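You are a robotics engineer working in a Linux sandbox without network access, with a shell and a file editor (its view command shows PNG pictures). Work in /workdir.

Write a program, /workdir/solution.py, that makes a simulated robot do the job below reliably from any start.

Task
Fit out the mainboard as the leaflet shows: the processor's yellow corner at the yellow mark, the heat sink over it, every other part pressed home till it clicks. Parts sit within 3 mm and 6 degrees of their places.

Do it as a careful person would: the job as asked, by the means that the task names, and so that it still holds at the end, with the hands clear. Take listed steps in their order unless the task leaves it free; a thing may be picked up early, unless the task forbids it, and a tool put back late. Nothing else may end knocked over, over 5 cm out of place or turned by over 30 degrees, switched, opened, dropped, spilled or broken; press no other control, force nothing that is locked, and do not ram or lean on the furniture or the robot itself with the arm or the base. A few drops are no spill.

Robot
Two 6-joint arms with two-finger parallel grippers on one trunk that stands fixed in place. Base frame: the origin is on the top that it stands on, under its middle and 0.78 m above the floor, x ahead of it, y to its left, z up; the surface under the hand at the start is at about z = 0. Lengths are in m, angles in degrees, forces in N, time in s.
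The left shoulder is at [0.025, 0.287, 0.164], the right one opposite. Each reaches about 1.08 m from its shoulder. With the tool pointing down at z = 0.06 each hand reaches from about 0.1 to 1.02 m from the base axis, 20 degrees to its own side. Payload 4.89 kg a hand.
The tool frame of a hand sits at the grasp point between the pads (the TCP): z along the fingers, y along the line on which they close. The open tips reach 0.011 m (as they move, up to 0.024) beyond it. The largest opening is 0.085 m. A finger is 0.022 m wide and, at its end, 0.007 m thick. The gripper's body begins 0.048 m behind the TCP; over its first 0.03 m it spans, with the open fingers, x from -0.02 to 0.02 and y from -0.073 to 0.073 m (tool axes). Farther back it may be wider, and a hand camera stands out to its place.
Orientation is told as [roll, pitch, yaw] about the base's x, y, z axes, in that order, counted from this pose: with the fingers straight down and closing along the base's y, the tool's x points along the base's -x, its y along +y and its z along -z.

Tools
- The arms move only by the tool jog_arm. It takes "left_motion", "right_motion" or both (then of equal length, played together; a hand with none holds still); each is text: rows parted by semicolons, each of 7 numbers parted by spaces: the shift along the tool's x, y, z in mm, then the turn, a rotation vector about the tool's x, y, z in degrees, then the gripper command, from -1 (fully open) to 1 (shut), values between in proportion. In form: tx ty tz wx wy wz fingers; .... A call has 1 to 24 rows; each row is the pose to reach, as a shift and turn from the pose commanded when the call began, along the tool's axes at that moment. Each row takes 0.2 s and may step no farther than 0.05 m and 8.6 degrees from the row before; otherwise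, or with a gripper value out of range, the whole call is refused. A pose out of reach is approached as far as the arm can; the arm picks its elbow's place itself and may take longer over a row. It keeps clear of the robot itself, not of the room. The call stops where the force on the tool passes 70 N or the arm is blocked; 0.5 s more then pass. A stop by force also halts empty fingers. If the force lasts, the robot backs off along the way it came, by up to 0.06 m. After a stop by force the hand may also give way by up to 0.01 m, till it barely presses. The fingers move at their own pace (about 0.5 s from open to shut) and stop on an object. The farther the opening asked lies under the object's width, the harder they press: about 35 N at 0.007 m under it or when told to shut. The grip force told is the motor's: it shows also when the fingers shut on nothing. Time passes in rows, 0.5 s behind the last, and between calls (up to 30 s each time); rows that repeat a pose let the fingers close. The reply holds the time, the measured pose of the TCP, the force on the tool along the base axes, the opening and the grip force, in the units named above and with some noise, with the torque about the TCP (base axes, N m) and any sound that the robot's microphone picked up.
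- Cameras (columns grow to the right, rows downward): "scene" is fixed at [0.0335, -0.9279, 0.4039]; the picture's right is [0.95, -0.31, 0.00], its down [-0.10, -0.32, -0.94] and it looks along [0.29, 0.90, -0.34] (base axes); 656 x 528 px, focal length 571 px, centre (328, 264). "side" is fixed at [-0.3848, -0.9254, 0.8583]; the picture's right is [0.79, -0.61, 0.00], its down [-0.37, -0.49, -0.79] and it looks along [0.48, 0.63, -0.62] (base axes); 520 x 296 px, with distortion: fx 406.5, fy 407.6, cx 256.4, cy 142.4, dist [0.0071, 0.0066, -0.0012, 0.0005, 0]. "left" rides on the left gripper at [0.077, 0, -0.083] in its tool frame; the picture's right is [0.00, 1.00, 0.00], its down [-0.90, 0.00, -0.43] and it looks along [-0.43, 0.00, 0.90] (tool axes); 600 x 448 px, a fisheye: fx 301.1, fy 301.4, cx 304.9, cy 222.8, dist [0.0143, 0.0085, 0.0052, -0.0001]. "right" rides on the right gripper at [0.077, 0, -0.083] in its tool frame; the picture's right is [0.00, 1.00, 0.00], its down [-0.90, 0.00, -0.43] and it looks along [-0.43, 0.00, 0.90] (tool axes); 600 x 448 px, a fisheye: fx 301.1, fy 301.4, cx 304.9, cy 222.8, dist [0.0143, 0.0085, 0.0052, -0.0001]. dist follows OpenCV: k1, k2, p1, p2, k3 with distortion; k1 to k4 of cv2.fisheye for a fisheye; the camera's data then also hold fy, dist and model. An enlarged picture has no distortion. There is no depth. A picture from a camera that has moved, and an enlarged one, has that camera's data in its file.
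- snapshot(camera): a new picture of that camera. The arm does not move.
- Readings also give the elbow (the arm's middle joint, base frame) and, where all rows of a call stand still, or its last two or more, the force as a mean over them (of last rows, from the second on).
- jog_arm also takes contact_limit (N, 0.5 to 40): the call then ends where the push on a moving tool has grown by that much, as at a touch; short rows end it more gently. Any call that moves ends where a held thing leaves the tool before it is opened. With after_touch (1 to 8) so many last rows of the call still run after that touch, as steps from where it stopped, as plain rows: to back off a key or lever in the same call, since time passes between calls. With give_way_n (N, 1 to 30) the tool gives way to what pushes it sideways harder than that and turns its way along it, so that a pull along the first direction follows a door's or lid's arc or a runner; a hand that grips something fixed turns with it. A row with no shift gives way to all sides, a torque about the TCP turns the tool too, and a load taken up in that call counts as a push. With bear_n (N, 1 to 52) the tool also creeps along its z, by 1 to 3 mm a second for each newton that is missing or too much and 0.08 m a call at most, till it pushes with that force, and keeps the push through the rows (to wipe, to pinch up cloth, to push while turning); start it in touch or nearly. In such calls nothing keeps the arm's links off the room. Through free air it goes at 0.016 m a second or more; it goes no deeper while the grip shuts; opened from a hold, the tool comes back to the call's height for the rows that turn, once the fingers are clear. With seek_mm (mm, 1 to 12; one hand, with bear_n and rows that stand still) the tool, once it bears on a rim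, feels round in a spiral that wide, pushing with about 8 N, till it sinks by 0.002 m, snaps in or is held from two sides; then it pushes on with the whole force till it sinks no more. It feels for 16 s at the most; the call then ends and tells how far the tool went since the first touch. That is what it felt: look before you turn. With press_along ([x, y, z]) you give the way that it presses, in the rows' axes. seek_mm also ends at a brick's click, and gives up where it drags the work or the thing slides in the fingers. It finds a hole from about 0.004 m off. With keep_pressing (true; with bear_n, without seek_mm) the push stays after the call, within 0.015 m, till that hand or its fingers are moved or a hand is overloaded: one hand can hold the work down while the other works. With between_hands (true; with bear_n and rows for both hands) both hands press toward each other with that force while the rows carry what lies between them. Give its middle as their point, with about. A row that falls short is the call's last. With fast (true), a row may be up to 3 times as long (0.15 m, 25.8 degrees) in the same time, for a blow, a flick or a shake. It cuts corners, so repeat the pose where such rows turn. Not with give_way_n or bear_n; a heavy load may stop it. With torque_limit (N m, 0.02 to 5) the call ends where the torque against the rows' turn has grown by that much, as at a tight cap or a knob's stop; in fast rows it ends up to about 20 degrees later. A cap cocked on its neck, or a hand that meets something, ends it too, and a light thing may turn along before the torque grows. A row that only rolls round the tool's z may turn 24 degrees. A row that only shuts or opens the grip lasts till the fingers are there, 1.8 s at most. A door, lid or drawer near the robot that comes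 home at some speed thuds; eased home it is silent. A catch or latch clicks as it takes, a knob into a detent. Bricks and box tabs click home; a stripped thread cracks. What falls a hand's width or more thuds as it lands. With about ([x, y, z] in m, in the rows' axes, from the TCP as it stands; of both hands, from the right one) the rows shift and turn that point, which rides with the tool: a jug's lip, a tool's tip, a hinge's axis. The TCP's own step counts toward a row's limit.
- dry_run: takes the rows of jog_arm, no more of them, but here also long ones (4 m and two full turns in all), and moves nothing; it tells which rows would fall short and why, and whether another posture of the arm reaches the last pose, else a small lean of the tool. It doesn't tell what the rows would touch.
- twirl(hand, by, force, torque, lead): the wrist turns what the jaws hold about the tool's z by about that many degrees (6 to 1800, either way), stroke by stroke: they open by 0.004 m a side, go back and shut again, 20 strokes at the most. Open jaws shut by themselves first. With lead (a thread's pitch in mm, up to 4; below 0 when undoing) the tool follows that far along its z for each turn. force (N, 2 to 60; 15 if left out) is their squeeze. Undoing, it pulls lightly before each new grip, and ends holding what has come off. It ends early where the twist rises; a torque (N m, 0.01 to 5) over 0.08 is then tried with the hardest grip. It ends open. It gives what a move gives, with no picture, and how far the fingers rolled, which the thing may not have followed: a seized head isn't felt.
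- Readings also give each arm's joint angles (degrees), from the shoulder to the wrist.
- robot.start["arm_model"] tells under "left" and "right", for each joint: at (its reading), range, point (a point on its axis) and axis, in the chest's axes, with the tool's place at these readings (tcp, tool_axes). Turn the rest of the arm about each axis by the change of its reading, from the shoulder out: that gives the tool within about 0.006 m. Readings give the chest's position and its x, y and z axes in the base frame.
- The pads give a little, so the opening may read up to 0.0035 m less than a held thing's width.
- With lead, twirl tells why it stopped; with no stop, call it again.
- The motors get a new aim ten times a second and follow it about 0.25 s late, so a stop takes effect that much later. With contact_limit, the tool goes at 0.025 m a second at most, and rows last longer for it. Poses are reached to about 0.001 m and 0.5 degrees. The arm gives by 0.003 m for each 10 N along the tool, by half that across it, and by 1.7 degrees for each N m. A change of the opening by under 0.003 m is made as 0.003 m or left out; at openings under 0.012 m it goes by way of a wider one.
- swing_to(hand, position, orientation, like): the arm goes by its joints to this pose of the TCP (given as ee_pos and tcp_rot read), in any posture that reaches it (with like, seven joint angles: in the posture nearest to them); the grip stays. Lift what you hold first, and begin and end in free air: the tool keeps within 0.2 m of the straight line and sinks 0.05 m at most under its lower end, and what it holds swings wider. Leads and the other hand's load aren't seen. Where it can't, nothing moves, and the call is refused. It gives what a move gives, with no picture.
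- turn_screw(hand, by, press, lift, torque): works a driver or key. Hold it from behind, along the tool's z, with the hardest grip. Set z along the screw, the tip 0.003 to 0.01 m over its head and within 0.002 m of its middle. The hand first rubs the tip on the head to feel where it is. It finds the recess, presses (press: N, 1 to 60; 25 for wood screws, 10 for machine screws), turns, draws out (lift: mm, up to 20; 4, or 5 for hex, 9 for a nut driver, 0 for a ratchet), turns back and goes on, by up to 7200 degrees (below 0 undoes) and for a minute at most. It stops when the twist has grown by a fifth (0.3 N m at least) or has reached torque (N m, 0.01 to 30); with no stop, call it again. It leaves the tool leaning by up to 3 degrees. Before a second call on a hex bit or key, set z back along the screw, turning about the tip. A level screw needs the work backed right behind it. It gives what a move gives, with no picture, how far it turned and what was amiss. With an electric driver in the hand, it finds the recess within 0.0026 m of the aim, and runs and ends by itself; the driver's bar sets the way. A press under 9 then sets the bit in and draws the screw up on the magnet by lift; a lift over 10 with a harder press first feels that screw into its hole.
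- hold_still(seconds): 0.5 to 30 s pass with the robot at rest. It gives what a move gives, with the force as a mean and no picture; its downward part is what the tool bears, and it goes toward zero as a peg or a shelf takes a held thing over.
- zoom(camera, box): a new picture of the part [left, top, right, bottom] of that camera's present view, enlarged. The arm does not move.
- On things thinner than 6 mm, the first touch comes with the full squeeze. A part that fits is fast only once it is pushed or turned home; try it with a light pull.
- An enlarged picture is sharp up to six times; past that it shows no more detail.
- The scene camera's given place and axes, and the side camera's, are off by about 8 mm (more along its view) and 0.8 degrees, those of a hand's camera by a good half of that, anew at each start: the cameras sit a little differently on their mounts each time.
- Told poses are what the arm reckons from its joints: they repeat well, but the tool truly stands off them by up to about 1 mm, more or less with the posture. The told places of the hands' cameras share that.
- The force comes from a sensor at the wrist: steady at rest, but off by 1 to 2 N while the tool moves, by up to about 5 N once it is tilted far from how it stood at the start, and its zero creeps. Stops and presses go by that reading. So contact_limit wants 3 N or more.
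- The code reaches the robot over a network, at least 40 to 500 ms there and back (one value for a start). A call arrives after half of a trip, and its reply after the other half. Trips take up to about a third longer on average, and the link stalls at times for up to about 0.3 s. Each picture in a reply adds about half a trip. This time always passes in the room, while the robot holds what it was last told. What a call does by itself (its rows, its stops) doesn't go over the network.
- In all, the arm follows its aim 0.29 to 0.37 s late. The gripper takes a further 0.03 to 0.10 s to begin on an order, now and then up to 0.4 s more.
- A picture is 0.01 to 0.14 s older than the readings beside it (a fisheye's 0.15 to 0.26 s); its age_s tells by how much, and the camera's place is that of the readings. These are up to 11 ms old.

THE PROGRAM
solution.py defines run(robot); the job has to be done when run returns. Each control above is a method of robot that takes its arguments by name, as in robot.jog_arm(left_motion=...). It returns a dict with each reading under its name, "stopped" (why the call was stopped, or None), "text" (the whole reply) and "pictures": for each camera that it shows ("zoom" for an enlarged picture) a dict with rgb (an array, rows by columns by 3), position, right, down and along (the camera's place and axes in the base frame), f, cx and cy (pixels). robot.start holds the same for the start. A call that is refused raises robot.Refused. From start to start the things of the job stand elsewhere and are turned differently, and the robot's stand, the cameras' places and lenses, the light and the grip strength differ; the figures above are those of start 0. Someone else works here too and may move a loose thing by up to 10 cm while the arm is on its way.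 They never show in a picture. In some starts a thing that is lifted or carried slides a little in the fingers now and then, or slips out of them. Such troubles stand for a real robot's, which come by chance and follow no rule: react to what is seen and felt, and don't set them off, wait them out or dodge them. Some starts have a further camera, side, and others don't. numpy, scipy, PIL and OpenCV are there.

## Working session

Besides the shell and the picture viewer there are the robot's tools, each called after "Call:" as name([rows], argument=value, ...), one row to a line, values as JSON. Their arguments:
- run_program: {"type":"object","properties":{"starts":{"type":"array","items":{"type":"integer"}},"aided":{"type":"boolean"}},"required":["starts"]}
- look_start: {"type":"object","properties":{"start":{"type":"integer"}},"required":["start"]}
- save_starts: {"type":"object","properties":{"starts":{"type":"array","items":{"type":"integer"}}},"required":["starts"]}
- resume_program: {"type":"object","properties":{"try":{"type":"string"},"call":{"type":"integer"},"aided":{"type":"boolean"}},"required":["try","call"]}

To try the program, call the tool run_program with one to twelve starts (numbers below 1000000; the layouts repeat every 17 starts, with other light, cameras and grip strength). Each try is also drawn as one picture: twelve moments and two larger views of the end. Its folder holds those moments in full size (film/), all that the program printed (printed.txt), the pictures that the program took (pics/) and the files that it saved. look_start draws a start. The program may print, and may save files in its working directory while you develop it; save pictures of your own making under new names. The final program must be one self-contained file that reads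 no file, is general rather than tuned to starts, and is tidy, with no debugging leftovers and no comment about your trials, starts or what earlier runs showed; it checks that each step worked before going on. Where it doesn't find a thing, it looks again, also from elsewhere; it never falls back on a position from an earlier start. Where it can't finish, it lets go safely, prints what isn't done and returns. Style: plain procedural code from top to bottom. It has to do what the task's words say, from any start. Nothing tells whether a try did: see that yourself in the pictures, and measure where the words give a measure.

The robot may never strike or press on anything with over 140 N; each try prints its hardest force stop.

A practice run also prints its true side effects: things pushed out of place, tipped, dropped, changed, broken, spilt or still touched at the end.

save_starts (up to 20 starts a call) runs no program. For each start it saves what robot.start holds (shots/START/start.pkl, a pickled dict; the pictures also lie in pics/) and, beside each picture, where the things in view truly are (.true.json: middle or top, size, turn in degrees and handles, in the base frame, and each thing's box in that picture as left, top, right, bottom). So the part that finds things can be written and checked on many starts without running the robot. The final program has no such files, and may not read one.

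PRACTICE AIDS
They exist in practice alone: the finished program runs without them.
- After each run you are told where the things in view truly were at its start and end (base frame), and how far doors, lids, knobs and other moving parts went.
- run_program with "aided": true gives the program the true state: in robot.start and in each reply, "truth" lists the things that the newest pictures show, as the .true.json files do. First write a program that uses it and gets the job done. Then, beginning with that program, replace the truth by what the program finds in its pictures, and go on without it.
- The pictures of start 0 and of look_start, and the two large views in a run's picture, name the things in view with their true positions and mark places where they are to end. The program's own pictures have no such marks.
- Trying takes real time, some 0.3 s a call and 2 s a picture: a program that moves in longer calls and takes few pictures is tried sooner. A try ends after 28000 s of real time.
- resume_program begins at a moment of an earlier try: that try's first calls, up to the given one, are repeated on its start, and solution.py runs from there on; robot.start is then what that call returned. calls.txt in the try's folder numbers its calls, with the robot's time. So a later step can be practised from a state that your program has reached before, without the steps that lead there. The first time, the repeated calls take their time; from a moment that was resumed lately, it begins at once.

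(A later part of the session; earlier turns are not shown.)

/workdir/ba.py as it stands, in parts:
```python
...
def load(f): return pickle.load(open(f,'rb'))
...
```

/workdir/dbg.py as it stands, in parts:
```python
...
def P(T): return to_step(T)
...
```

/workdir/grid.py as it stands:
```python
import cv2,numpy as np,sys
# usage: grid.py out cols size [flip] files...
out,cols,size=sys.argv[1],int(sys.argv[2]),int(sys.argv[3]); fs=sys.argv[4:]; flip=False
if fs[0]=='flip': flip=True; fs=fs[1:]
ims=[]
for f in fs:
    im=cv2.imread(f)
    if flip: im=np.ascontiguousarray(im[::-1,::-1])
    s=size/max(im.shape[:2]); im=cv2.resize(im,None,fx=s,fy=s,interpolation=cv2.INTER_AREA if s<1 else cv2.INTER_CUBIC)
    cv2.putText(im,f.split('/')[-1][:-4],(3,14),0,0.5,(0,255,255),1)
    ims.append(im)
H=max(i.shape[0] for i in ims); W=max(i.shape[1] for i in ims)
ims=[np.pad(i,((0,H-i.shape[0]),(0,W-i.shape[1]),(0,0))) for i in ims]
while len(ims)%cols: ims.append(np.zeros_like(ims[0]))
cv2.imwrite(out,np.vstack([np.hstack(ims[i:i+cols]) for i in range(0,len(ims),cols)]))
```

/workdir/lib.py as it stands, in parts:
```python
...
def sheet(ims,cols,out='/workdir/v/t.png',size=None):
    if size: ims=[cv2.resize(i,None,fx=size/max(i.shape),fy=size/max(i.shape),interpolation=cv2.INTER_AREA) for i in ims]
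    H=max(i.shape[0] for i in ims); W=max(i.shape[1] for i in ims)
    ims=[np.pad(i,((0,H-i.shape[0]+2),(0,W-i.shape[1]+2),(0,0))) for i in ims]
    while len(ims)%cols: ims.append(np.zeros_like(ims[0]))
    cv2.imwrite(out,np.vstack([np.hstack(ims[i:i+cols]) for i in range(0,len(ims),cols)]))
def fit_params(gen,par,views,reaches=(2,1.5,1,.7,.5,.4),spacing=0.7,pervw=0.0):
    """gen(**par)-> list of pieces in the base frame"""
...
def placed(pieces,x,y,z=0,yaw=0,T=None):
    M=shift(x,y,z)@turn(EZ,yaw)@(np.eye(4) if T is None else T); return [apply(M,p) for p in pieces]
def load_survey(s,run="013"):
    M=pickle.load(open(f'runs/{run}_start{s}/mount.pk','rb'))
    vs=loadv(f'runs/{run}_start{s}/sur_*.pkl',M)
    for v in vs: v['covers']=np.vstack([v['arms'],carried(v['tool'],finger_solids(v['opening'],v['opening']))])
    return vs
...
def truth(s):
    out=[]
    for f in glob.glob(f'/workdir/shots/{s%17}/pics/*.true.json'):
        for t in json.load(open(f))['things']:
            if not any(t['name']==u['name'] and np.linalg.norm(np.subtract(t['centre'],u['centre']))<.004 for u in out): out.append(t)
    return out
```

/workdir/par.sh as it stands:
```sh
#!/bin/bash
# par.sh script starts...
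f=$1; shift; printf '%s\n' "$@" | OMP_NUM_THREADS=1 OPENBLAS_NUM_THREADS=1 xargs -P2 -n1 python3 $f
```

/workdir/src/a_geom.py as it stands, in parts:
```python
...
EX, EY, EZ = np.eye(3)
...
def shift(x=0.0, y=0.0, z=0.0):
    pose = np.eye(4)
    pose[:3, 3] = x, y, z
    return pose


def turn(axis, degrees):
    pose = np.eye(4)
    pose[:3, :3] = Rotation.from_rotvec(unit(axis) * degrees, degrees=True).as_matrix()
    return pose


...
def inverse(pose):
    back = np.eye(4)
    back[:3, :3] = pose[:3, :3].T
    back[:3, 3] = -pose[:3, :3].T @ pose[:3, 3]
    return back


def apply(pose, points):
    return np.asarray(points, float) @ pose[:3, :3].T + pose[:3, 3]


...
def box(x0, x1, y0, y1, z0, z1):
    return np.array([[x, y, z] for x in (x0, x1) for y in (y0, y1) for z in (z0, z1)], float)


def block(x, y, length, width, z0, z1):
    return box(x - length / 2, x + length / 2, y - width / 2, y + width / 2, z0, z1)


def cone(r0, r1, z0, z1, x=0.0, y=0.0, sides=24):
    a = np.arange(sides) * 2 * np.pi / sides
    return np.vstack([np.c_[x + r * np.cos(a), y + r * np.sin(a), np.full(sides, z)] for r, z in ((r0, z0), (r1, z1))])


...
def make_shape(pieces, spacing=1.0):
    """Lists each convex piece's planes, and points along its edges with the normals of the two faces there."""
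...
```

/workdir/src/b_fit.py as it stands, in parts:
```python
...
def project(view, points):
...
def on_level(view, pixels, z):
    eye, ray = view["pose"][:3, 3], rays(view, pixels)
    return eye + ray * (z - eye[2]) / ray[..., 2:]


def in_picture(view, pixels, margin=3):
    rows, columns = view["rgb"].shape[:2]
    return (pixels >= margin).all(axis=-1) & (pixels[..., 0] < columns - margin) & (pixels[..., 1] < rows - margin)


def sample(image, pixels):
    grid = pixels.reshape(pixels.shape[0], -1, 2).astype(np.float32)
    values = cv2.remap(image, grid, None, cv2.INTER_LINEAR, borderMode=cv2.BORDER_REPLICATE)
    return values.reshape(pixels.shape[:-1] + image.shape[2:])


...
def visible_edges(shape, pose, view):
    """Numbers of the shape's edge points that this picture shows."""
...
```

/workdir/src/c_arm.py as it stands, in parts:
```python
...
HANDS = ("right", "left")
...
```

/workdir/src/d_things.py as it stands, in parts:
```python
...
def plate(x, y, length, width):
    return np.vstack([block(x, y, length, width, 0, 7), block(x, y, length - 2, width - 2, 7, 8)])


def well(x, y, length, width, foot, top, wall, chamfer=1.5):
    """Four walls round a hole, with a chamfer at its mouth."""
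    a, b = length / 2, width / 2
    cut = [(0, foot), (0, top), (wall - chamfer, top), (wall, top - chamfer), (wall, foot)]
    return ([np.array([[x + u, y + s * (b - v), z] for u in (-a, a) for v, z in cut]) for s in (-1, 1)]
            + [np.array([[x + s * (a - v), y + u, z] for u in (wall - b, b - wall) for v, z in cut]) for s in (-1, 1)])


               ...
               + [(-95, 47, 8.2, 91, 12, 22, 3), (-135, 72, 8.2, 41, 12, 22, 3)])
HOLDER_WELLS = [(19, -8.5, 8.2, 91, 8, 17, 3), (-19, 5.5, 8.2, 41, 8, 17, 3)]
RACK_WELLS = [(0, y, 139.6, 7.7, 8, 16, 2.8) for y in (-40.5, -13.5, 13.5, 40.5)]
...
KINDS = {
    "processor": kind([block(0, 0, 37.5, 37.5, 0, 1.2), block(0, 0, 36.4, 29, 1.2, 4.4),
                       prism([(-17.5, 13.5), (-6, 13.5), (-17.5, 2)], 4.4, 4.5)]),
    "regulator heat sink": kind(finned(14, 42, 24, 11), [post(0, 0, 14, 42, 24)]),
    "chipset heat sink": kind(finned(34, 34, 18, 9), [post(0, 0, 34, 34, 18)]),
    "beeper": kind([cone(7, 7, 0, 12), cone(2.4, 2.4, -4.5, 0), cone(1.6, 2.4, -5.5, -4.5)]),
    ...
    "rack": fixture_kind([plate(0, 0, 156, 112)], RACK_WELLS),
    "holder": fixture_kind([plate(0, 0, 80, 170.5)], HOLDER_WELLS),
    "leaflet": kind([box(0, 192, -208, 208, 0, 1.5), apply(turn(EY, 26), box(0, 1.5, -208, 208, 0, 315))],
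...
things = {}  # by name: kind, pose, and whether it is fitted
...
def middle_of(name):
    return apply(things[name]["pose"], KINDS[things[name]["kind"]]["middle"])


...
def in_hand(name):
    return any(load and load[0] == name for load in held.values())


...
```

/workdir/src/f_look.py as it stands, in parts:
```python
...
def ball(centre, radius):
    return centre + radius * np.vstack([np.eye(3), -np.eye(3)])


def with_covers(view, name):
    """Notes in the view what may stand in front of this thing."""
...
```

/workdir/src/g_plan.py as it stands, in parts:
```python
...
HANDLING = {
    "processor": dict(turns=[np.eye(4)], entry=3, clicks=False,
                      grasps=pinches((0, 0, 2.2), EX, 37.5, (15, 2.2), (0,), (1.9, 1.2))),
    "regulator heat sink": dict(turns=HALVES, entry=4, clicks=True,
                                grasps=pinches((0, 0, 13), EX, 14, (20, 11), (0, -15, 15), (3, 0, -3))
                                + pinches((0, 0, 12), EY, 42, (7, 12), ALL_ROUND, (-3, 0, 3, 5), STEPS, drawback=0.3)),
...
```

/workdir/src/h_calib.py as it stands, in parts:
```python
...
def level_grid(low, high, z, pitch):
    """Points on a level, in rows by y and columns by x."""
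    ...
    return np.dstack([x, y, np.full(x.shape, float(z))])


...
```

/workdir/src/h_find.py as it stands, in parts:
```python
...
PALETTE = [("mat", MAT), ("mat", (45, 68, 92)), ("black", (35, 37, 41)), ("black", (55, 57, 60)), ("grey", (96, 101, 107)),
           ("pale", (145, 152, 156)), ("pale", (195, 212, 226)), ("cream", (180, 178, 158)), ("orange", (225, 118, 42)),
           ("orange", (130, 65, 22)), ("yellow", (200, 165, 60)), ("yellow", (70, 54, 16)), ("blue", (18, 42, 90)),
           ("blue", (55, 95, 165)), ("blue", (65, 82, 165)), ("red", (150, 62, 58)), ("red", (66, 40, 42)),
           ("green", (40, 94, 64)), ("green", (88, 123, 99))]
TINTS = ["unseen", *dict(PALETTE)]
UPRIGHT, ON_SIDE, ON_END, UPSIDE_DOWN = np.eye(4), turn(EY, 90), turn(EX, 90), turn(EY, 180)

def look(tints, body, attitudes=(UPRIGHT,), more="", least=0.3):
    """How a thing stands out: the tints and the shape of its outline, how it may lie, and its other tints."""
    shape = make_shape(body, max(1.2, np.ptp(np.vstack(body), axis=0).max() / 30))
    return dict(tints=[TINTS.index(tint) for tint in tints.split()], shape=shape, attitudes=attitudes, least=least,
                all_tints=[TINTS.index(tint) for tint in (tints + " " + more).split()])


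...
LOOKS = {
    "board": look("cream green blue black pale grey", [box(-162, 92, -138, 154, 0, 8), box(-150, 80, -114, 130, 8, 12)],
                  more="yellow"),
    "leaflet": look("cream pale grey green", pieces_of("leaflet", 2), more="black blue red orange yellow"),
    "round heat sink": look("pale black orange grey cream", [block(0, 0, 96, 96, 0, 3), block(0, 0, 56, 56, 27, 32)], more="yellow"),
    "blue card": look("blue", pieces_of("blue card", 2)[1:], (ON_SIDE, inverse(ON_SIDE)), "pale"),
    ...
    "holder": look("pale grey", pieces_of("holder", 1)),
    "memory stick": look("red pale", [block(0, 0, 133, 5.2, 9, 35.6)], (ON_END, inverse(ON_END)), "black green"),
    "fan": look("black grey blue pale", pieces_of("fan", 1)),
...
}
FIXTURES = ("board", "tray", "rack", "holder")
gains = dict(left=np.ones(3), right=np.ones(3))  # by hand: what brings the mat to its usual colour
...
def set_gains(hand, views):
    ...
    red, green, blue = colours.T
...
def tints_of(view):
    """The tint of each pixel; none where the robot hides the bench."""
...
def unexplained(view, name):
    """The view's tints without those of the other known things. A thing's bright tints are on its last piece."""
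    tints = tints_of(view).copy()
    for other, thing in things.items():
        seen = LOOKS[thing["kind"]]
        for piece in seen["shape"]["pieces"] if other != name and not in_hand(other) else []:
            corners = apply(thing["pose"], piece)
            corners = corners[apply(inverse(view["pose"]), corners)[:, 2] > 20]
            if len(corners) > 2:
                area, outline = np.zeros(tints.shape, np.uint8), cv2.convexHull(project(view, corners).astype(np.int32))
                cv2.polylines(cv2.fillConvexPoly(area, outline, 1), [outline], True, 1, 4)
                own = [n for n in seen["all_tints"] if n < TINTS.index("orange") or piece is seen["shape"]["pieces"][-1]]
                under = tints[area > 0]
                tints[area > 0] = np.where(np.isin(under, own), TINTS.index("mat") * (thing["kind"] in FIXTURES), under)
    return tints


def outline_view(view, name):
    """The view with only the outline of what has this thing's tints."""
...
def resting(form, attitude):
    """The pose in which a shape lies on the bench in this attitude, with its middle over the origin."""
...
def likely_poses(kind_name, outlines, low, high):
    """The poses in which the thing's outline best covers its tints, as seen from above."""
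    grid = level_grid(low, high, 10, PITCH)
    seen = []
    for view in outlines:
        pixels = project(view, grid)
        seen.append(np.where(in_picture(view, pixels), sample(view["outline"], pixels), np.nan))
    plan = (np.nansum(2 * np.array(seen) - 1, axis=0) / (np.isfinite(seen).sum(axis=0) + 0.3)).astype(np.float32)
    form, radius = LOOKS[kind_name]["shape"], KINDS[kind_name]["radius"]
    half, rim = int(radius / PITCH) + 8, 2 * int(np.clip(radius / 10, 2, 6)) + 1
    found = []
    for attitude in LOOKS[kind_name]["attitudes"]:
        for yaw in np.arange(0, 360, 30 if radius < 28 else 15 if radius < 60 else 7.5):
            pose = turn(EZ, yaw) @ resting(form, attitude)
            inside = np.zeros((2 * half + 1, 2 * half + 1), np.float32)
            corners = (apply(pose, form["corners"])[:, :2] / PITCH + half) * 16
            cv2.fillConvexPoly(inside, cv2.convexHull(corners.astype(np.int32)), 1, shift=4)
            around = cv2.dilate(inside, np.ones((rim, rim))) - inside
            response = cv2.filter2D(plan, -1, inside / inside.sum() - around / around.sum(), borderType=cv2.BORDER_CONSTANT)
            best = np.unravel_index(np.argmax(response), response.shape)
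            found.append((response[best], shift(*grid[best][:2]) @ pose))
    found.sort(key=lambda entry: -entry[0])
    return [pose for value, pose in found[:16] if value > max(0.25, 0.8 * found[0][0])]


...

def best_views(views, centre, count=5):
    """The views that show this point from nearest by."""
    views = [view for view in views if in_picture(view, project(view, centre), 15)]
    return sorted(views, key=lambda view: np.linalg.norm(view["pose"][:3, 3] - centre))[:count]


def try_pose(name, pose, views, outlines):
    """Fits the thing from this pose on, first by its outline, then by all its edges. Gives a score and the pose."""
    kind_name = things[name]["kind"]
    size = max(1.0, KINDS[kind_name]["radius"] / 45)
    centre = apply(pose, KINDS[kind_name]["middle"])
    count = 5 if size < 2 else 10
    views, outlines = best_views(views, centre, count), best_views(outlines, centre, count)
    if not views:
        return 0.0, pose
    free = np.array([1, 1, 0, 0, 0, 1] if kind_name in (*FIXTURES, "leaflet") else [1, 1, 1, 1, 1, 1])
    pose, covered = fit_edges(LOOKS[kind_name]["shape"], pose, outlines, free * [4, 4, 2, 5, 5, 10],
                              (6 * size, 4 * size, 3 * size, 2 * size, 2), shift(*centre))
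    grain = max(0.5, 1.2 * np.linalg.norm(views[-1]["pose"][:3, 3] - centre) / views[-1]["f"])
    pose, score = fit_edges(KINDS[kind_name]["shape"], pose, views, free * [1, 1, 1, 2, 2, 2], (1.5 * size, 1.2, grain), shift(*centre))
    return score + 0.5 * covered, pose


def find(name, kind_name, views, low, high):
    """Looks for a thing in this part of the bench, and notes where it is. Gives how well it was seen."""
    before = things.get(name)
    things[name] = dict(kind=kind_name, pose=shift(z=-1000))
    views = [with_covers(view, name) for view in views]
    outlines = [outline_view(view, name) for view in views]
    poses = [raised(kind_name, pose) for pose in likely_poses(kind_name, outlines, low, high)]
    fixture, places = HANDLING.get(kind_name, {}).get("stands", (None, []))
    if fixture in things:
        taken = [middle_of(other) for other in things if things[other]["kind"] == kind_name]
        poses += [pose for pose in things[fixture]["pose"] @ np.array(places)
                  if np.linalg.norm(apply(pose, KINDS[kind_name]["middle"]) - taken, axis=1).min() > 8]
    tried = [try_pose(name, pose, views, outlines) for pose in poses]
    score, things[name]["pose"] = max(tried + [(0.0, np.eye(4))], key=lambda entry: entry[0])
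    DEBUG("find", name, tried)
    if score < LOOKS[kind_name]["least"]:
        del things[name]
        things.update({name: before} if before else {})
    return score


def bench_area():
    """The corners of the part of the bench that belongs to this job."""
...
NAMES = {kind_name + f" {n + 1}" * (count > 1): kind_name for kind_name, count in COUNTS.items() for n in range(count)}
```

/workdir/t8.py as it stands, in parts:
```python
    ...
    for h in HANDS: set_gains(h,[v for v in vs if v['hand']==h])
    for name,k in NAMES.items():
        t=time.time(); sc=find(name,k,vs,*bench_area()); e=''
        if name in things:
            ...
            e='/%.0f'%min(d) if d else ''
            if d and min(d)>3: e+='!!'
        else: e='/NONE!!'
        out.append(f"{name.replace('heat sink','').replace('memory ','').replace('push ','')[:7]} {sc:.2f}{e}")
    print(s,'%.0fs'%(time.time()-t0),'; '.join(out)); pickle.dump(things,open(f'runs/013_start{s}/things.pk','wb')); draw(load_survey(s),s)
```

```bash
cd /workdir && python3 - <<'E'
import re
s=open('src/h_find.py').read()
s=s.replace('''def best_views(views, centre, count=5):
    """The views that show this point from nearest by."""
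    views = [view for view in views if in_picture(view, project(view, centre), 15)]
    return sorted(views, key=lambda view: np.linalg.norm(view["pose"][:3, 3] - centre))[:count]
''','''def best_views(views, points, count):
    """The views that show a good part of these points from nearest by."""
    views = [view for view in views if in_picture(view, project(view, points), 10).mean() > 0.25]
    return sorted(views, key=lambda view: np.linalg.norm(view["pose"][:3, 3] - points.mean(axis=0)))[:count]
''')
s=s.replace('''    count = 5 if size < 2 else 10
    views, outlines = best_views(views, centre, count), best_views(outlines, centre, count)
''','''    points, count = apply(pose, LOOKS[kind_name]["shape"]["points"]), 5 if size < 2 else 10
    views, outlines = best_views(views, points, count), best_views(outlines, points, count)
''')
open('src/h_find.py','w').write(s)
E
time ./par.sh t8.py 0 1 2 3 4 5 6 7 8 9 10 11
```

```text
0 42s board 0.70; leaflet 0.78; round  0.77/2; blue ca 0.26/NONE!!; yellow  0.77; tray 0.70; rack 0.66; holder 0.61; stick 1 0.61/0; stick 2 0.58/846!!; stick 3 0.57/3!!; stick 4 0.54/5!!; fan 0.80/2; process 0.73/1; chipset 0.77/3!!; regulat 0.98/2; regulat 0.85/1; pin 1 0.80/1; pin 2 0.89/2; pin 3 0.87/2; pin 4 0.68/2; coin ce 0.90/1; beeper 0.67/2
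1 43s board 0.82; leaflet 1.25; round  0.97/1; blue ca 0.84; yellow  1.05; tray 0.79; rack 0.77; holder 0.74; stick 1 0.76/1; stick 2 0.68/1; stick 3 0.64/1; stick 4 0.62/815!!; fan 1.08/1; process 0.96/0; chipset 0.77/2; regulat 1.07/1; regulat 1.08/1; pin 1 0.90/1; pin 2 0.86/1; pin 3 0.93/1; pin 4 0.90/1; coin ce 1.19/0; beeper 0.94/0
2 40s board 0.83; leaflet 1.09; round  0.92/2; blue ca 0.99; yellow  1.13; tray 0.73; rack 0.73; holder 0.77; stick 1 0.69/1; stick 2 0.68/2; stick 3 0.63/1; stick 4 0.63/862!!; fan 0.74/2; process 0.97/1; chipset 0.95/5!!; regulat 1.07/1; regulat 0.98/1; pin 1 0.91/1; pin 2 0.84/1; pin 3 0.80/1; pin 4 0.71/1; coin ce 1.03/0; beeper 1.06/4!!
3 40s board 0.63; leaflet 0.71; round  0.69/4!!; blue ca 0.99; yellow  0.97; tray 0.79; rack 0.70; holder 0.78; stick 1 0.69/2; stick 2 0.58/1; stick 3 0.57/2; stick 4 0.54/1; fan 0.69/1; process 0.76/3!!; chipset 0.83/1; regulat 0.95/2; regulat 0.88/5!!; pin 1 0.72/2; pin 2 0.71/1; pin 3 0.67/2; pin 4 0.66/2; coin ce 1.09/2; beeper 0.75/2
5 40s board 0.73; leaflet 1.08; round  0.87/1; blue ca 0.94; yellow  1.08; tray 0.85; rack 0.64; holder 0.71; stick 1 0.71/2; stick 2 0.71/1; stick 3 0.70/1; stick 4 0.63/2; fan 0.81/2; process 0.95/2; chipset 0.92/8!!; regulat 1.06/2; regulat 0.92/1; pin 1 0.83/1; pin 2 0.84/3; pin 3 0.78/1; pin 4 0.72/3; coin ce 1.11/1; beeper 0.98/1
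4 41s board 0.61; leaflet 0.95; round  0.75/2; blue ca 0.74; yellow  0.76; tray 0.68; rack 0.59; holder 0.61; stick 1 0.59/3!!; stick 2 0.53/3!!; stick 3 0.53/3!!; stick 4 0.53/818!!; fan 0.63/4!!; process 0.70/3; chipset 0.95/3!!; regulat 1.00/4!!; regulat 0.90/3; pin 1 0.68/3; pin 2 0.72/1; pin 3 0.68/1; pin 4 0.38/10!!; coin ce 0.91/0; beeper 0.80/2
6 39s board 0.75; leaflet 0.67; round  0.93/3; blue ca 0.92; yellow  0.90; tray 0.69; rack 0.66; holder 0.73; stick 1 0.69/3!!; stick 2 0.67/3!!; stick 3 0.62/845!!; stick 4 0.61/3; fan 0.75/5!!; process 0.67/123!!; chipset 0.50/4!!; regulat 1.04/3; regulat 1.00/2; pin 1 0.90/1; pin 2 0.81/2; pin 3 0.73/2; pin 4 0.80/3!!; coin ce 1.04/2; beeper 0.94/2
7 42s board 0.72; leaflet 0.78; round  0.81/1; blue ca 0.89; yellow  0.85; tray 0.71; rack 0.69; holder 0.71; stick 1 0.66/1; stick 2 0.65/3; stick 3 0.63/2; stick 4 0.59/828!!; fan 0.64/5!!; process 0.84/1; chipset 0.63/6!!; regulat 1.00/1; regulat 0.95/3; pin 1 0.90/2; pin 2 0.80/1; pin 3 0.70/1; pin 4 0.70/1; coin ce 0.87/1; beeper 0.86/1
8 45s board 0.70; leaflet 0.84; round  0.95/1; blue ca 0.98; yellow  1.09; tray 0.79; rack 0.73; holder 0.71; stick 1 0.71/3; stick 2 0.70/3; stick 3 0.68/3!!; stick 4 0.66/3!!; fan 0.89/1; process 0.94/1; chipset 0.88/6!!; regulat 1.01/1; regulat 0.97/2; pin 1 0.88/2; pin 2 0.82/1; pin 3 0.97/2; pin 4 0.88/3!!; coin ce 1.15/1; beeper 1.02/1
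9 45s board 0.74; leaflet 0.85; round  0.83/2; blue ca 1.03; yellow  0.98; tray 0.78; rack 0.65; holder 0.75; stick 1 0.77/2; stick 2 0.71/1; stick 3 0.70/1; stick 4 0.69/1; fan 0.90/4!!; process 0.78/1; chipset 0.81/5!!; regulat 0.89/2; regulat 0.85/4!!; pin 1 0.94/4!!; pin 2 0.84/1; pin 3 0.77/2; pin 4 0.81/1; coin ce 0.89/1; beeper 0.89/3
10 43s board 0.73; leaflet 1.08; round  0.86/2; blue ca 0.96; yellow  1.00; tray 0.76; rack 0.56; holder 0.71; stick 1 0.68/1; stick 2 0.57/2; stick 3 0.51/1; stick 4 0.51/828!!; fan 0.97/2; process 0.88/1; chipset 0.81/6!!; regulat 1.07/2; regulat 0.92/4!!; pin 1 0.93/1; pin 2 0.97/1; pin 3 0.88/2; pin 4 0.28/NONE!!; coin ce 1.09/1; beeper 0.56/5!!
11 48s board 0.72; leaflet 1.28; round  0.95/2; blue ca 1.00; yellow  1.00; tray 0.80; rack 0.69; holder 0.67; stick 1 0.73/1; stick 2 0.62/2; stick 3 0.61/1; stick 4 0.57/718!!; fan 0.93/1; process 0.88/1; chipset 0.92/2; regulat 0.99/1; regulat 0.85/5!!; pin 1 0.88/1; pin 2 0.88/0; pin 3 0.82/2; pin 4 0.77/1; coin ce 0.99/1; beeper 0.60/3!!
real	4m52.878s
user	9m10.387s
sys	0m21.929s
```

```bash
cd /workdir && python3 grid.py v/t.png 3 800 v/find1.png v/find6.png v/find10.png
```

```text
(no output)
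```

View /workdir/v/t.png

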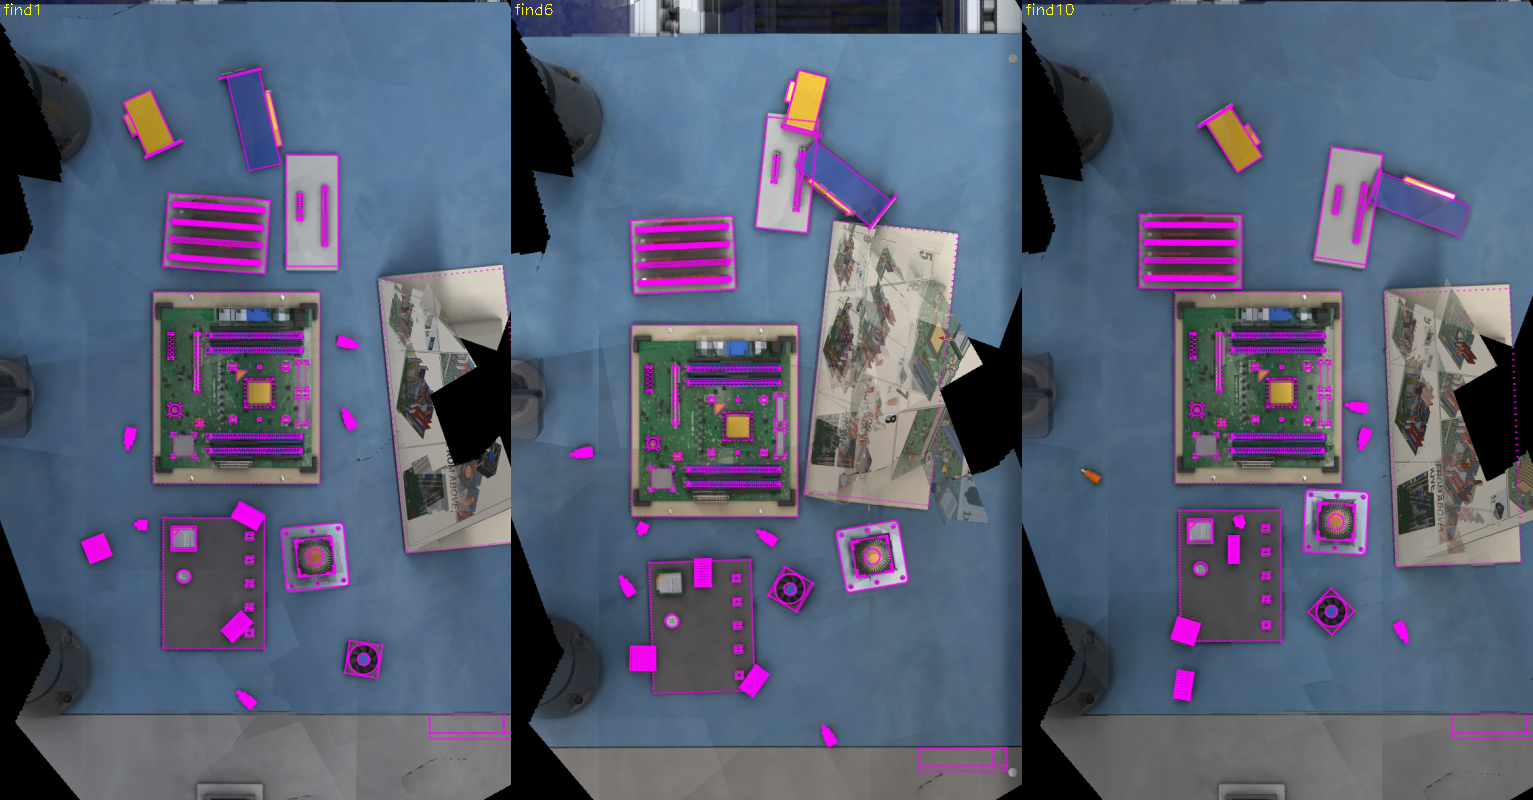

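```bash
cd /workdir && cat > t9.py <<'E'
exec(open('lib.py').read())
import warnings; warnings.simplefilter('ignore')
VERB=False
ims=[]
for s in range(12):
    vs=load_survey(s); T=pickle.load(open(f'runs/013_start{s}/things.pk','rb')); H=T['holder']['pose']
    g=apply(H,level_grid((-55,-105),(55,105),12,.5)); out=[]
    vs=sorted(vs,key=lambda v:np.linalg.norm((v['pose'][:3,3]-H[:3,3])[:2]))[:1]
    for v in vs:
        im=sample(v['rgb'],project(v,g))
    im=np.ascontiguousarray(im[::-1,:,::-1])
    v=vs[0]; sh=KINDS['holder']['shape']; v['covers']=[]
    p=apply(H,sh['points'][visible_edges(sh,H,v)]); q=apply(inverse(H),on_level(v,project(v,p),12))
    for u in q[::2]: cv2.circle(im,(int((u[0]+55)*32),int((105-u[1])*32)-16),8,(255,0,255),-1,cv2.LINE_AA,4)
    cv2.putText(im,'%d yaw %.0f'%(s,P(H)[5]),(3,14),0,.5,(0,255,255)); ims.append(im)
sheet(ims,6)
E
python3 t9.py
```

```text
(no output)
```

View /workdir/v/t.png

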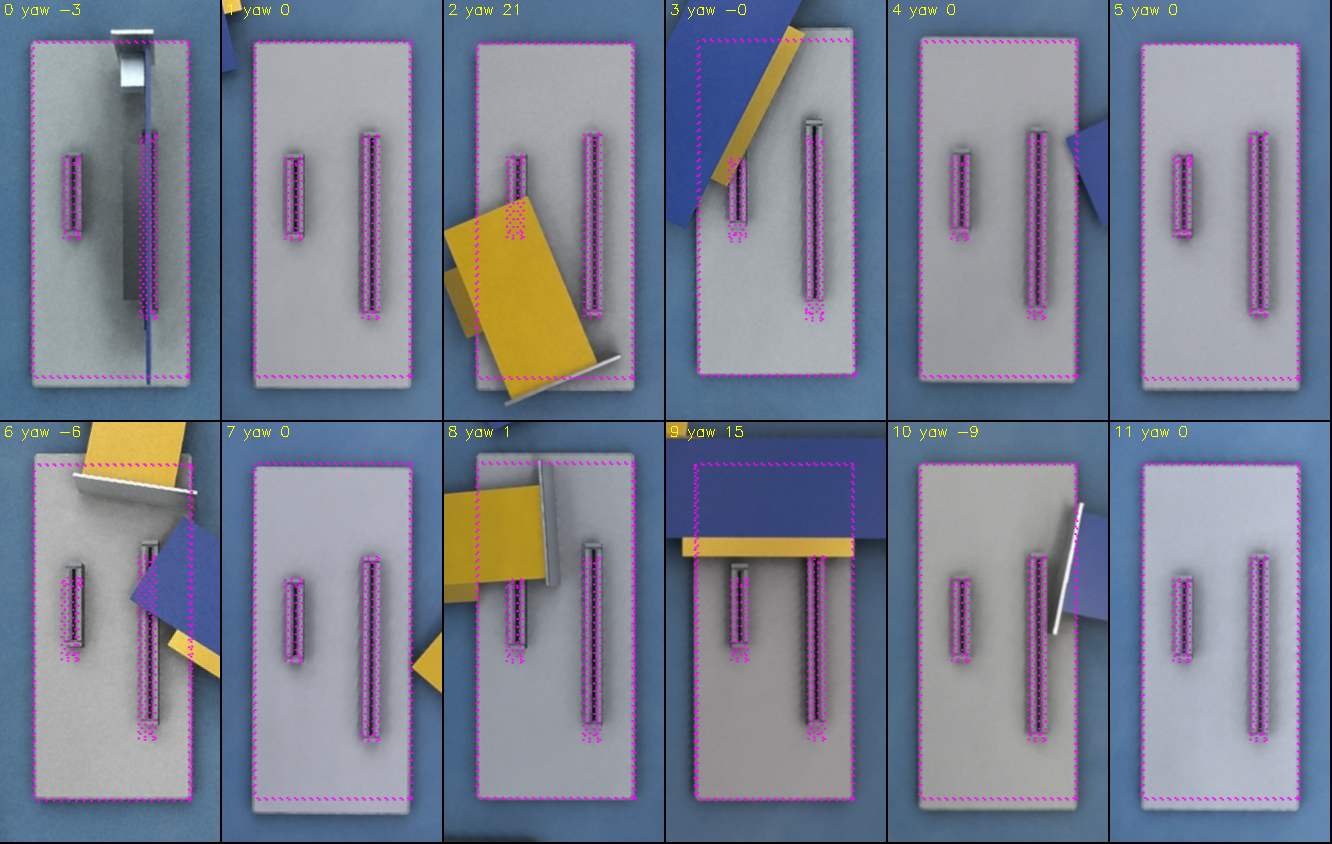

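```bash
cd /workdir && cat > t9.py <<'E'
exec(open('lib.py').read())
import warnings; warnings.simplefilter('ignore')
VERB=False
def gen(x,y,yaw,L,W,top,ax,ay,al,aw,bx,by,bl,st):
    return placed([np.vstack([block(0,0,W,L,0,top-1),block(0,0,W-2,L-2,top-1,top)])]+well(ax,ay,aw,al,top,st,3)+well(bx,by,aw,bl,top,st,3),x,y,0,yaw)
for s in (1,4,5,7,11,10):
    vs=load_survey(s); T=pickle.load(open(f'runs/013_start{s}/things.pk','rb')); H=T['holder']['pose']@shift(0,-2.5)
    vs=best_views(vs,apply(H,LOOKS['holder']['shape']['points']),8)
    print(len(vs),end=' ')
    fit_params(gen,dict(x=H[0,3],y=H[1,3],yaw=P(H)[5],L=175.5,W=80,top=8,ax=19,ay=-4,al=91,aw=8.2,bx=-19,by=9,bl=41,st=17),vs,reaches=(3,2,1.5,1,1),spacing=1.5)
def gen(x,y,yaw,L,W,top,st,sl,sw,pitch,ox,oy):
    return placed([np.vstack([block(0,0,L,W,0,top-1),block(0,0,L-2,W-2,top-1,top)])]+[block(ox,oy+pitch*k,sl,sw,top,st) for k in (-1.5,-.5,.5,1.5)],x,y,0,yaw)
for s in (1,4,5,7,11,10):
    vs=load_survey(s); T=pickle.load(open(f'runs/013_start{s}/things.pk','rb')); H=T['rack']['pose']; things.clear(); things.update(T)
    vs=[with_covers(v,'rack') for v in best_views(vs,apply(H,LOOKS['rack']['shape']['points']),8)]
    print(len(vs),end=' ')
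    fit_params(gen,dict(x=H[0,3],y=H[1,3],yaw=P(H)[5],L=156,W=112,top=8,st=16,sl=139.6,sw=7.7,pitch=27,ox=0,oy=0),vs,reaches=(3,2,1.5,1,1),spacing=1.5)
    print([P(inverse(H)@T[f'memory stick {k}']['pose']).round(1) for k in (1,2,3)])
E
python3 t9.py
```

```text
6 {'x': 475.46, 'y': 274.91, 'yaw': -0.01, 'L': 176.42, 'W': 80.53, 'top': 6.35, 'ax': 19.95, 'ay': -4.08, 'al': 91.36, 'aw': 8.09, 'bx': -18.14, 'by': 9.9, 'bl': 41.25, 'st': 15.83} score 0.40
6 {'x': 474.17, 'y': 274.89, 'yaw': -0.12, 'L': 176.09, 'W': 80.88, 'top': 4.93, 'ax': 18.97, 'ay': -3.72, 'al': 93.09, 'aw': 7.38, 'bx': -18.59, 'by': 9.43, 'bl': 41.23, 'st': 16.77} score 0.26
5 {'x': 475.59, 'y': 175.26, 'yaw': -0.02, 'L': 176.58, 'W': 80.57, 'top': 5.7, 'ax': 20.08, 'ay': -3.66, 'al': 91.29, 'aw': 8.25, 'bx': -18.02, 'by': 10.16, 'bl': 41.22, 'st': 15.2} score 0.42
7 {'x': 475.8, 'y': 275.76, 'yaw': -0.06, 'L': 177.33, 'W': 80.81, 'top': 6.51, 'ax': 19.66, 'ay': -4.44, 'al': 91.1, 'aw': 8.18, 'bx': -18.34, 'by': 9.52, 'bl': 41.09, 'st': 16.35} score 0.37
6 {'x': 474.32, 'y': 274.4, 'yaw': 0.03, 'L': 176.83, 'W': 80.53, 'top': 5.42, 'ax': 18.77, 'ay': -3.77, 'al': 91.26, 'aw': 5.11, 'bx': -19.03, 'by': 10.16, 'bl': 41.2, 'st': 15.58} score 0.32
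6 {'x': 497.1, 'y': 282.71, 'yaw': -8.96, 'L': 177.5, 'W': 81.04, 'top': 5.69, 'ax': 19.81, 'ay': -4.26, 'al': 91.29, 'aw': 8.19, 'bx': -18.06, 'by': 9.69, 'bl': 41.06, 'st': 15.68} score 0.33
7 {'x': 330.07, 'y': 243.33, 'yaw': 175.81, 'L': 156.54, 'W': 112.42, 'top': 6.52, 'st': 13.45, 'sl': 141.17, 'sw': 5.97, 'pitch': 26.73, 'ox': 0.48, 'oy': 0.05} score 0.33
[array([  1.3, -39. ,   8.5,  -2. ,  -4. , 179.9]), array([ -0.5, -13.5,   7.4,   0. ,  -0. , 180. ]), array([  -0.9,   40.5,    8. ,   -0.9,    0.3, -179.9])]
7 {'x': 321.1, 'y': 246.05, 'yaw': -177.9, 'L': 155.9, 'W': 113.83, 'top': 2.95, 'st': 14.82, 'sl': 139.43, 'sw': 7.39, 'pitch': 27.02, 'ox': 0.81, 'oy': 0.14} score 0.30
[array([ -1.9, -40.8,   5.4,  -0.2,   0.1, 179.7]), array([ -2.1, -13.8,   5. ,   1.3,   0.4, 179.6]), array([ -2.4,  12.6,   5.2,   2.1,   2. , 179.7])]
5 {'x': 244.44, 'y': 124.13, 'yaw': 172.14, 'L': 157.44, 'W': 113.41, 'top': 6.05, 'st': 14.29, 'sl': 140.58, 'sw': 5.55, 'pitch': 26.56, 'ox': -0.09, 'oy': 0.21} score 0.35
[array([  0.1, -39.7,   6. ,   0.2,  -2. , 179.9]), array([ -0.3,  13.2,   8. ,  -0.1,   1.2, 179.8]), array([-0.1, 41.2,  7.8,  0.7,  0. , -0.3])]
7 {'x': 322.55, 'y': 252.52, 'yaw': 171.77, 'L': 156.79, 'W': 111.47, 'top': 5.38, 'st': 16.83, 'sl': 140.82, 'sw': 6.98, 'pitch': 26.98, 'ox': 0.06, 'oy': -0.69} score 0.33
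[array([ -0.6, -12.6,   8. ,   0.7,   0.1, 179.9]), array([ -0.6,  40.6,   5.7,   0.4,  -0.2, 179.9]), array([ -0.8, -40.8,   6.4,   2.1,   1.8, 179.5])]
7 {'x': 310.27, 'y': 245.61, 'yaw': 0.04, 'L': 156.47, 'W': 112.46, 'top': 6.16, 'st': 15.68, 'sl': 140.03, 'sw': 7.33, 'pitch': 26.62, 'ox': -0.03, 'oy': -0.09} score 0.31
[array([ 0.2, 41. ,  6.9,  0.5, -0.1,  0.2]), array([ 0.8, 13.3,  6.8, -0.4, -0.7,  0.1]), array([  1.2, -12.8,   6.9,   1. ,  -0.8,   0.1])]
5 {'x': 256.3, 'y': 215.94, 'yaw': 179.75, 'L': 156.81, 'W': 112.05, 'top': 5.79, 'st': 17.85, 'sl': 141.11, 'sw': 7.89, 'pitch': 26.19, 'ox': 0.13, 'oy': 0.23} score 0.38
[array([  0.2, -40.3,   7.1,   0.2,  -0.7, 180. ]), array([   0.3,  -14.5,    7. ,    0.2,   -2.4, -179.9]), array([  -0.1,   40.6,    7.3,   -0.2,    0.7, -179.9])]
```

```bash
cd /workdir && python3 - <<'E'
s=open('src/d_things.py').read()
s=s.replace("HOLDER_WELLS = [(19, -8.5, 8.2, 91, 8, 17, 3), (-19, 5.5, 8.2, 41, 8, 17, 3)]","HOLDER_WELLS = [(19, -4, 8.2, 91, 8, 16.5, 3), (-19, 10, 8.2, 41, 8, 16.5, 3)]")
s=s.replace("plate(0, 0, 80, 170.5)","plate(0, 0, 80, 176)")
open('src/d_things.py','w').write(s)
s=open('src/h_find.py').read()
s=s.replace('''look("red pale", [block(0, 0, 133, 5.2, 9, 35.6)], (ON_END, inverse(ON_END)), "black green")''','''look("red", [block(10, 0, 113, 5.2, 9, 35.6)], (ON_END, inverse(ON_END)), "black green pale")''')
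open('src/h_find.py','w').write(s)
E
cat > t9.py <<'E'
exec(open('lib.py').read())
import warnings; warnings.simplefilter('ignore')
VERB=False
COL=np.array([(0,0,0)]+[dict(PALETTE)[t][::-1] for t in TINTS[1:]],'u1')
ims=[]
for s,name,at in ((6,'processor',None),(10,'push pin 4',(110,-130,7)),(4,'push pin 4',None),(0,'blue card',(500,290,30))):
    vs=load_survey(s); T=pickle.load(open(f'runs/013_start{s}/things.pk','rb')); things.clear(); things.update(T)
    for h in HANDS: set_gains(h,[v for v in vs if v['hand']==h])
    if name in T: print(s,name,P(T[name]['pose']),[(u['name'],u['centre']) for u in truth(s) if u['name']==NAMES[name]])
    c=np.array(at) if at else (T['tray']['pose'][:3,3]+15*EZ if name=='processor' else middle_of(name))
    r=100 if 'card' in name else 40
    for v in best_views(vs,ball(c,10),3):
        u=project(v,c).astype(int); h=int(r*v['f']/400)
        for im in (v['rgb'][:,:,::-1],COL[tints_of(v)]):
            im=np.pad(im,((200,200),(200,200),(0,0)))[u[1]+200-h:u[1]+200+h,u[0]+200-h:u[0]+200+h]
            ims.append(cv2.resize(im,(220,220),interpolation=cv2.INTER_NEAREST))
    while len(ims)%6: ims.append(np.zeros((220,220,3),'u1'))
sheet(ims,6)
E
python3 t9.py
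```

```text
6 processor [ 200.26 -404.22   12.18   14.48   -6.73   88.32] [('processor', [0.243, -0.289, 0.017])]
4 push pin 4 [ 575.7  -390.29   16.4    37.99  170.8   -15.61] [('push pin', [0.099, -0.061, 0.007]), ('push pin', [0.574, -0.401, 0.007]), ('push pin', [0.534, -0.315, 0.007]), ('push pin', [0.513, -0.366, 0.007])]
```

View /workdir/v/t.png

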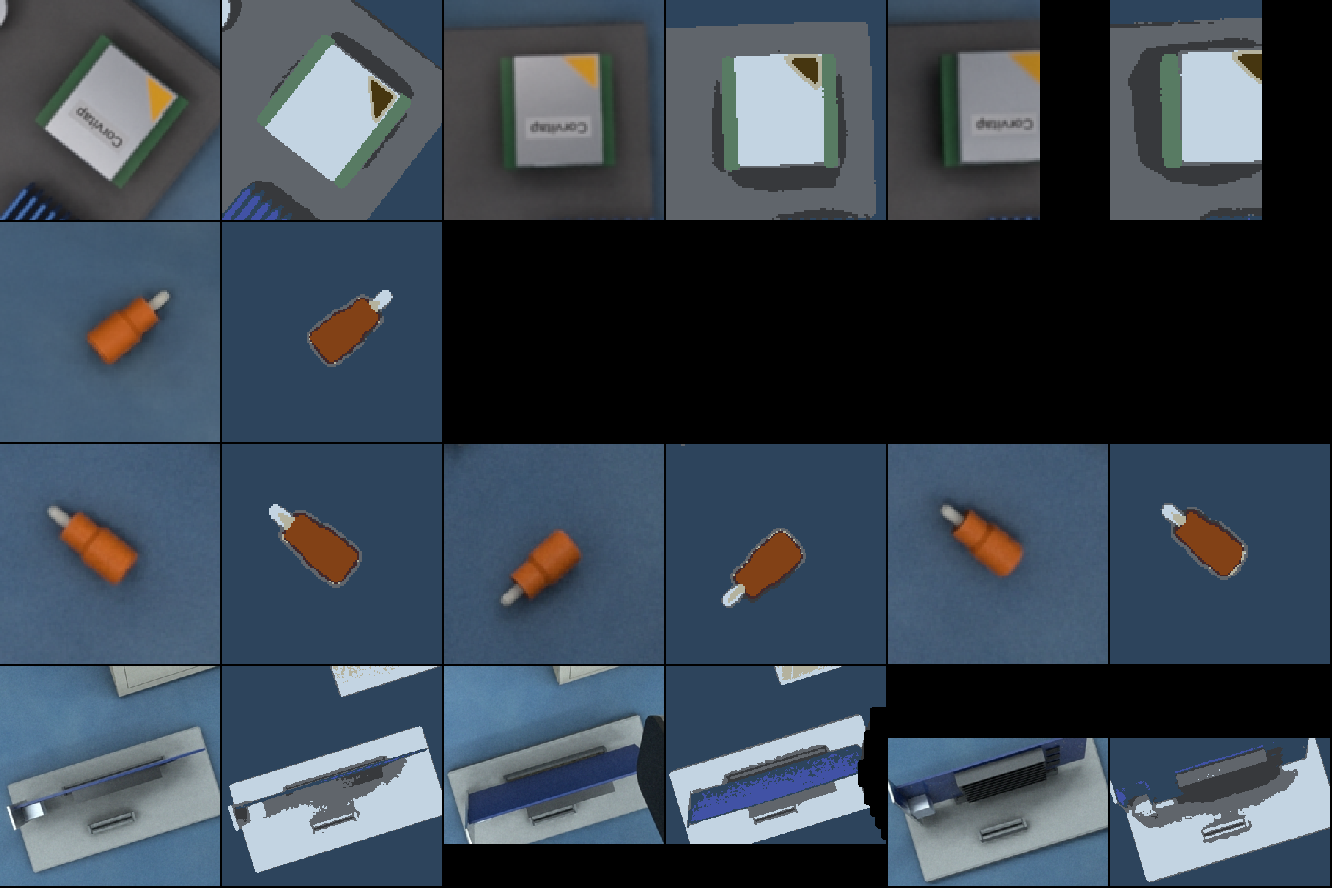

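```bash
cd /workdir && cat > t9.py <<'E'
exec(open('lib.py').read())
import warnings; warnings.simplefilter('ignore')
def DEBUG(tag,*a):
    if tag=='find':
        for sc,p in a[1][:6]: print('   ',round(sc,2),apply(p,[0,0,8]),p[:3,2])
for s,name in ((10,'push pin 4'),(4,'push pin 4')):
    vs=load_survey(s); T=pickle.load(open(f'runs/013_start{s}/things.pk','rb')); things.clear(); things.update(T)
    for h in HANDS: set_gains(h,[v for v in vs if v['hand']==h])
    for k in ('coin cell','beeper'): del things[k]
    print(s,find(name,'push pin',vs,*bench_area()))
    things[name]=dict(kind='push pin',pose=shift(z=-1000))
    print([(apply(p,[0,0,8]).round(0),p[:3,2].round(1)) for p in likely_poses('push pin',[outline_view(v,name) for v in vs],*bench_area())[:4]])
E
python3 t9.py
```

```text
    0.28 [518.25 -19.65  16.17] [-0.04 -0.15 -0.99]
    0.28 [518.25 -19.65  16.17] [-0.04 -0.15 -0.99]
    0.28 [518.25 -19.65  16.17] [-0.04 -0.15 -0.99]
    0.28 [518.25 -19.65  16.17] [-0.04 -0.15 -0.99]
    0.28 [518.25 -19.65  16.17] [-0.04 -0.15 -0.99]
    0.28 [518.25 -19.65  16.17] [-0.04 -0.15 -0.99]
10 0.2805034217770296
[(array([518., -22.,  16.]), array([ 0.,  0., -1.])), (array([518., -22.,  16.]), array([-0., -0., -1.])), (array([518., -22.,  16.]), array([ 0.,  0., -1.])), (array([518., -22.,  16.]), array([-0.,  0., -1.]))]
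    0.38 [ 575.98 -391.79    8.51] [ 0.04 -0.19 -0.98]
    0.38 [ 575.98 -391.79    8.51] [ 0.04 -0.19 -0.98]
    0.38 [ 575.98 -391.79    8.51] [ 0.04 -0.19 -0.98]
    0.38 [ 575.95 -391.83    8.53] [ 0.03 -0.19 -0.98]
    0.38 [ 575.98 -391.79    8.51] [ 0.04 -0.19 -0.98]
    0.38 [ 575.98 -391.79    8.51] [ 0.04 -0.19 -0.98]
4 0.38294423094743363
[(array([ 576., -393.,   16.]), array([ 0.,  0., -1.])), (array([ 576., -393.,   16.]), array([-0.,  0., -1.])), (array([ 576., -393.,   16.]), array([ 0.,  0., -1.])), (array([ 576., -393.,   16.]), array([-0., -0., -1.]))]
```

```bash
cd /workdir && python3 - <<'E'
s=open('src/h_find.py').read()
a=s.index('def look(tints'); b=s.index('FIXTURES = (')
s=s[:a]+'''def look(tints, body, attitudes=(UPRIGHT,), more="", rim=False):
    """How a thing stands out: the tints and the shape of its outline, how it may lie, and its other tints.

    With rim, the first piece is a plain border on which other things may lie.
    """
    shape = make_shape(body, max(1.2, np.ptp(np.vstack(body), axis=0).max() / 30))
    return dict(tints=[TINTS.index(tint) for tint in tints.split()], shape=shape, attitudes=attitudes, rim=rim,
                all_tints=[TINTS.index(tint) for tint in (tints + " " + more).split()])


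def pieces_of(kind_name, count):
    return KINDS[kind_name]["shape"]["pieces"][:count]


ANY_FACE = (UPRIGHT, ON_SIDE, ON_END, UPSIDE_DOWN)
# In the order in which they are looked for: what has been found no longer misleads the search for the rest.
LOOKS = {
    "board": look("cream green blue black pale grey", [box(-162, 92, -138, 154, 0, 8), box(-150, 80, -114, 130, 8, 12)],
                  more="yellow", rim=True),
    "leaflet": look("cream pale grey green", pieces_of("leaflet", 2), more="black blue red orange yellow", rim=True),
    "round heat sink": look("pale black orange grey cream", [block(0, 0, 96, 96, 0, 3), block(0, 0, 56, 56, 27, 32)],
                            more="yellow", rim=True),
    "blue card": look("blue", pieces_of("blue card", 2)[1:], (ON_SIDE, inverse(ON_SIDE)), "pale"),
    "yellow card": look("yellow", pieces_of("yellow card", 2), (ON_SIDE, inverse(ON_SIDE)), "pale cream"),
    "tray": look("grey", pieces_of("tray", 1)),
    "rack": look("pale grey red black", pieces_of("rack", 1)),
    "holder": look("pale grey", pieces_of("holder", 1)),
    "memory stick": look("red", [block(10, 0, 113, 5.2, 9, 35.6)], (ON_END, inverse(ON_END)), "black green pale"),
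    "fan": look("black grey blue pale", pieces_of("fan", 1)),
    "chipset heat sink": look("yellow", [block(0, 0, 34, 34, 0, 18)], ANY_FACE, "black"),
    "regulator heat sink": look("blue", [block(0, 0, 14, 42, 0, 24)], ANY_FACE, "black"),
    "processor": look("pale green yellow", pieces_of("processor", 2), more="black"),
    "push pin": look("orange", [cone(7, 7, 10, 24, sides=12), cone(5.5, 5.5, 0, 10, sides=12)], (ON_SIDE, UPSIDE_DOWN), "pale"),
    "coin cell": look("pale", [cone(10, 10, 0, 3.2, sides=12)], more="black"),
    "beeper": look("black", [cone(7, 7, 0, 12, sides=12), cone(2.4, 2.4, -5.5, 0, sides=8)], (ON_SIDE, UPSIDE_DOWN)),
}
'''+s[b:]
s=s.replace('''"""The view's tints without those of the other known things. A thing's bright tints are on its last piece."""''','''"""The view's tints without those of the other known things."""''')
s=s.replace('''        for piece in seen["shape"]["pieces"] if other != name and not in_hand(other) else []:''','''        for number, piece in enumerate(seen["shape"]["pieces"] if other != name and not in_hand(other) else []):''')
s=s.replace('''n < TINTS.index("orange") or piece is seen["shape"]["pieces"][-1]]''','''n < TINTS.index("orange") or number > 0 or not seen["rim"]]''')
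s=s.replace('''    found = []
    for attitude in LOOKS[kind_name]["attitudes"]:
        for yaw in np.arange(0, 360, 30 if radius < 28 else 15 if radius < 60 else 7.5):
            pose = turn(EZ, yaw) @ resting(form, attitude)
''','''    found, turns = [], np.array(HANDLING.get(kind_name, {}).get("turns", [UPRIGHT]))
    for attitude in LOOKS[kind_name]["attitudes"]:
        for yaw in np.arange(0, 360, 30 if radius < 28 else 15 if radius < 60 else 7.5):
            pose = turn(EZ, yaw) @ resting(form, attitude)
            if any(np.abs(pose @ turns - other)[:, :3, :3].max(axis=(1, 2)).min() < 0.01 for _, other in found):
                continue
''')
s=s.replace('''max(0.25, 0.8 * found[0][0])]''','''max(0.25, 0.75 * found[0][0])]''')
s=s.replace('''score < LOOKS[kind_name]["least"]''','''score < 0.45''')
open('src/h_find.py','w').write(s)
s=open('t8.py').read()
s=s.replace("for name,k in NAMES.items():\n","for name,k in list(NAMES.items())*2:\n        if name in things: continue\n")
s=s.replace("if d and min(d)>3: e+='!!'","if d and min(d)>5: e+='!!'")
s=s.replace('''out.append(f"{name''','''if '!!' in e or sc<.6: out.append(f"{name''')
open('t8.py','w').write(s)
E
time ./par.sh t8.py 0 1 2 3 4 5 6 7 8 9 10 11
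```

```text
1 45s stick 4 0.59/1
0 53s blue ca 0.26/NONE!!; stick 1 0.59/1; stick 2 0.58/4; stick 3 0.43/NONE!!; stick 4 0.43/NONE!!; stick 3 0.43/NONE!!; stick 4 0.43/NONE!!
2 44s 
3 43s stick 1 0.73/338!!; stick 2 0.73/338!!; stick 3 0.73/338!!; stick 4 0.73/338!!; chipset 0.90/6!!
4 43s rack 0.59; stick 1 0.59/3; stick 2 0.56/3; stick 3 0.54/264!!; stick 4 0.53/3; pin 1 0.78/7!!
5 39s chipset 0.92/8!!
6 40s 
7 43s stick 4 0.56/2; chipset 0.63/6!!
8 42s chipset 0.88/6!!
9 43s stick 1 0.85/214!!; stick 2 0.85/214!!; stick 3 0.85/214!!; stick 4 0.85/214!!; chipset 0.81/5!!
10 43s rack 0.56; stick 2 0.56/1; stick 3 0.52/1; stick 4 0.49/1; chipset 0.81/6!!; beeper 0.56/5
11 45s stick 4 0.55/2; fan 0.23/NONE!!
real	4m58.341s
user	9m26.192s
sys	0m18.628s
```

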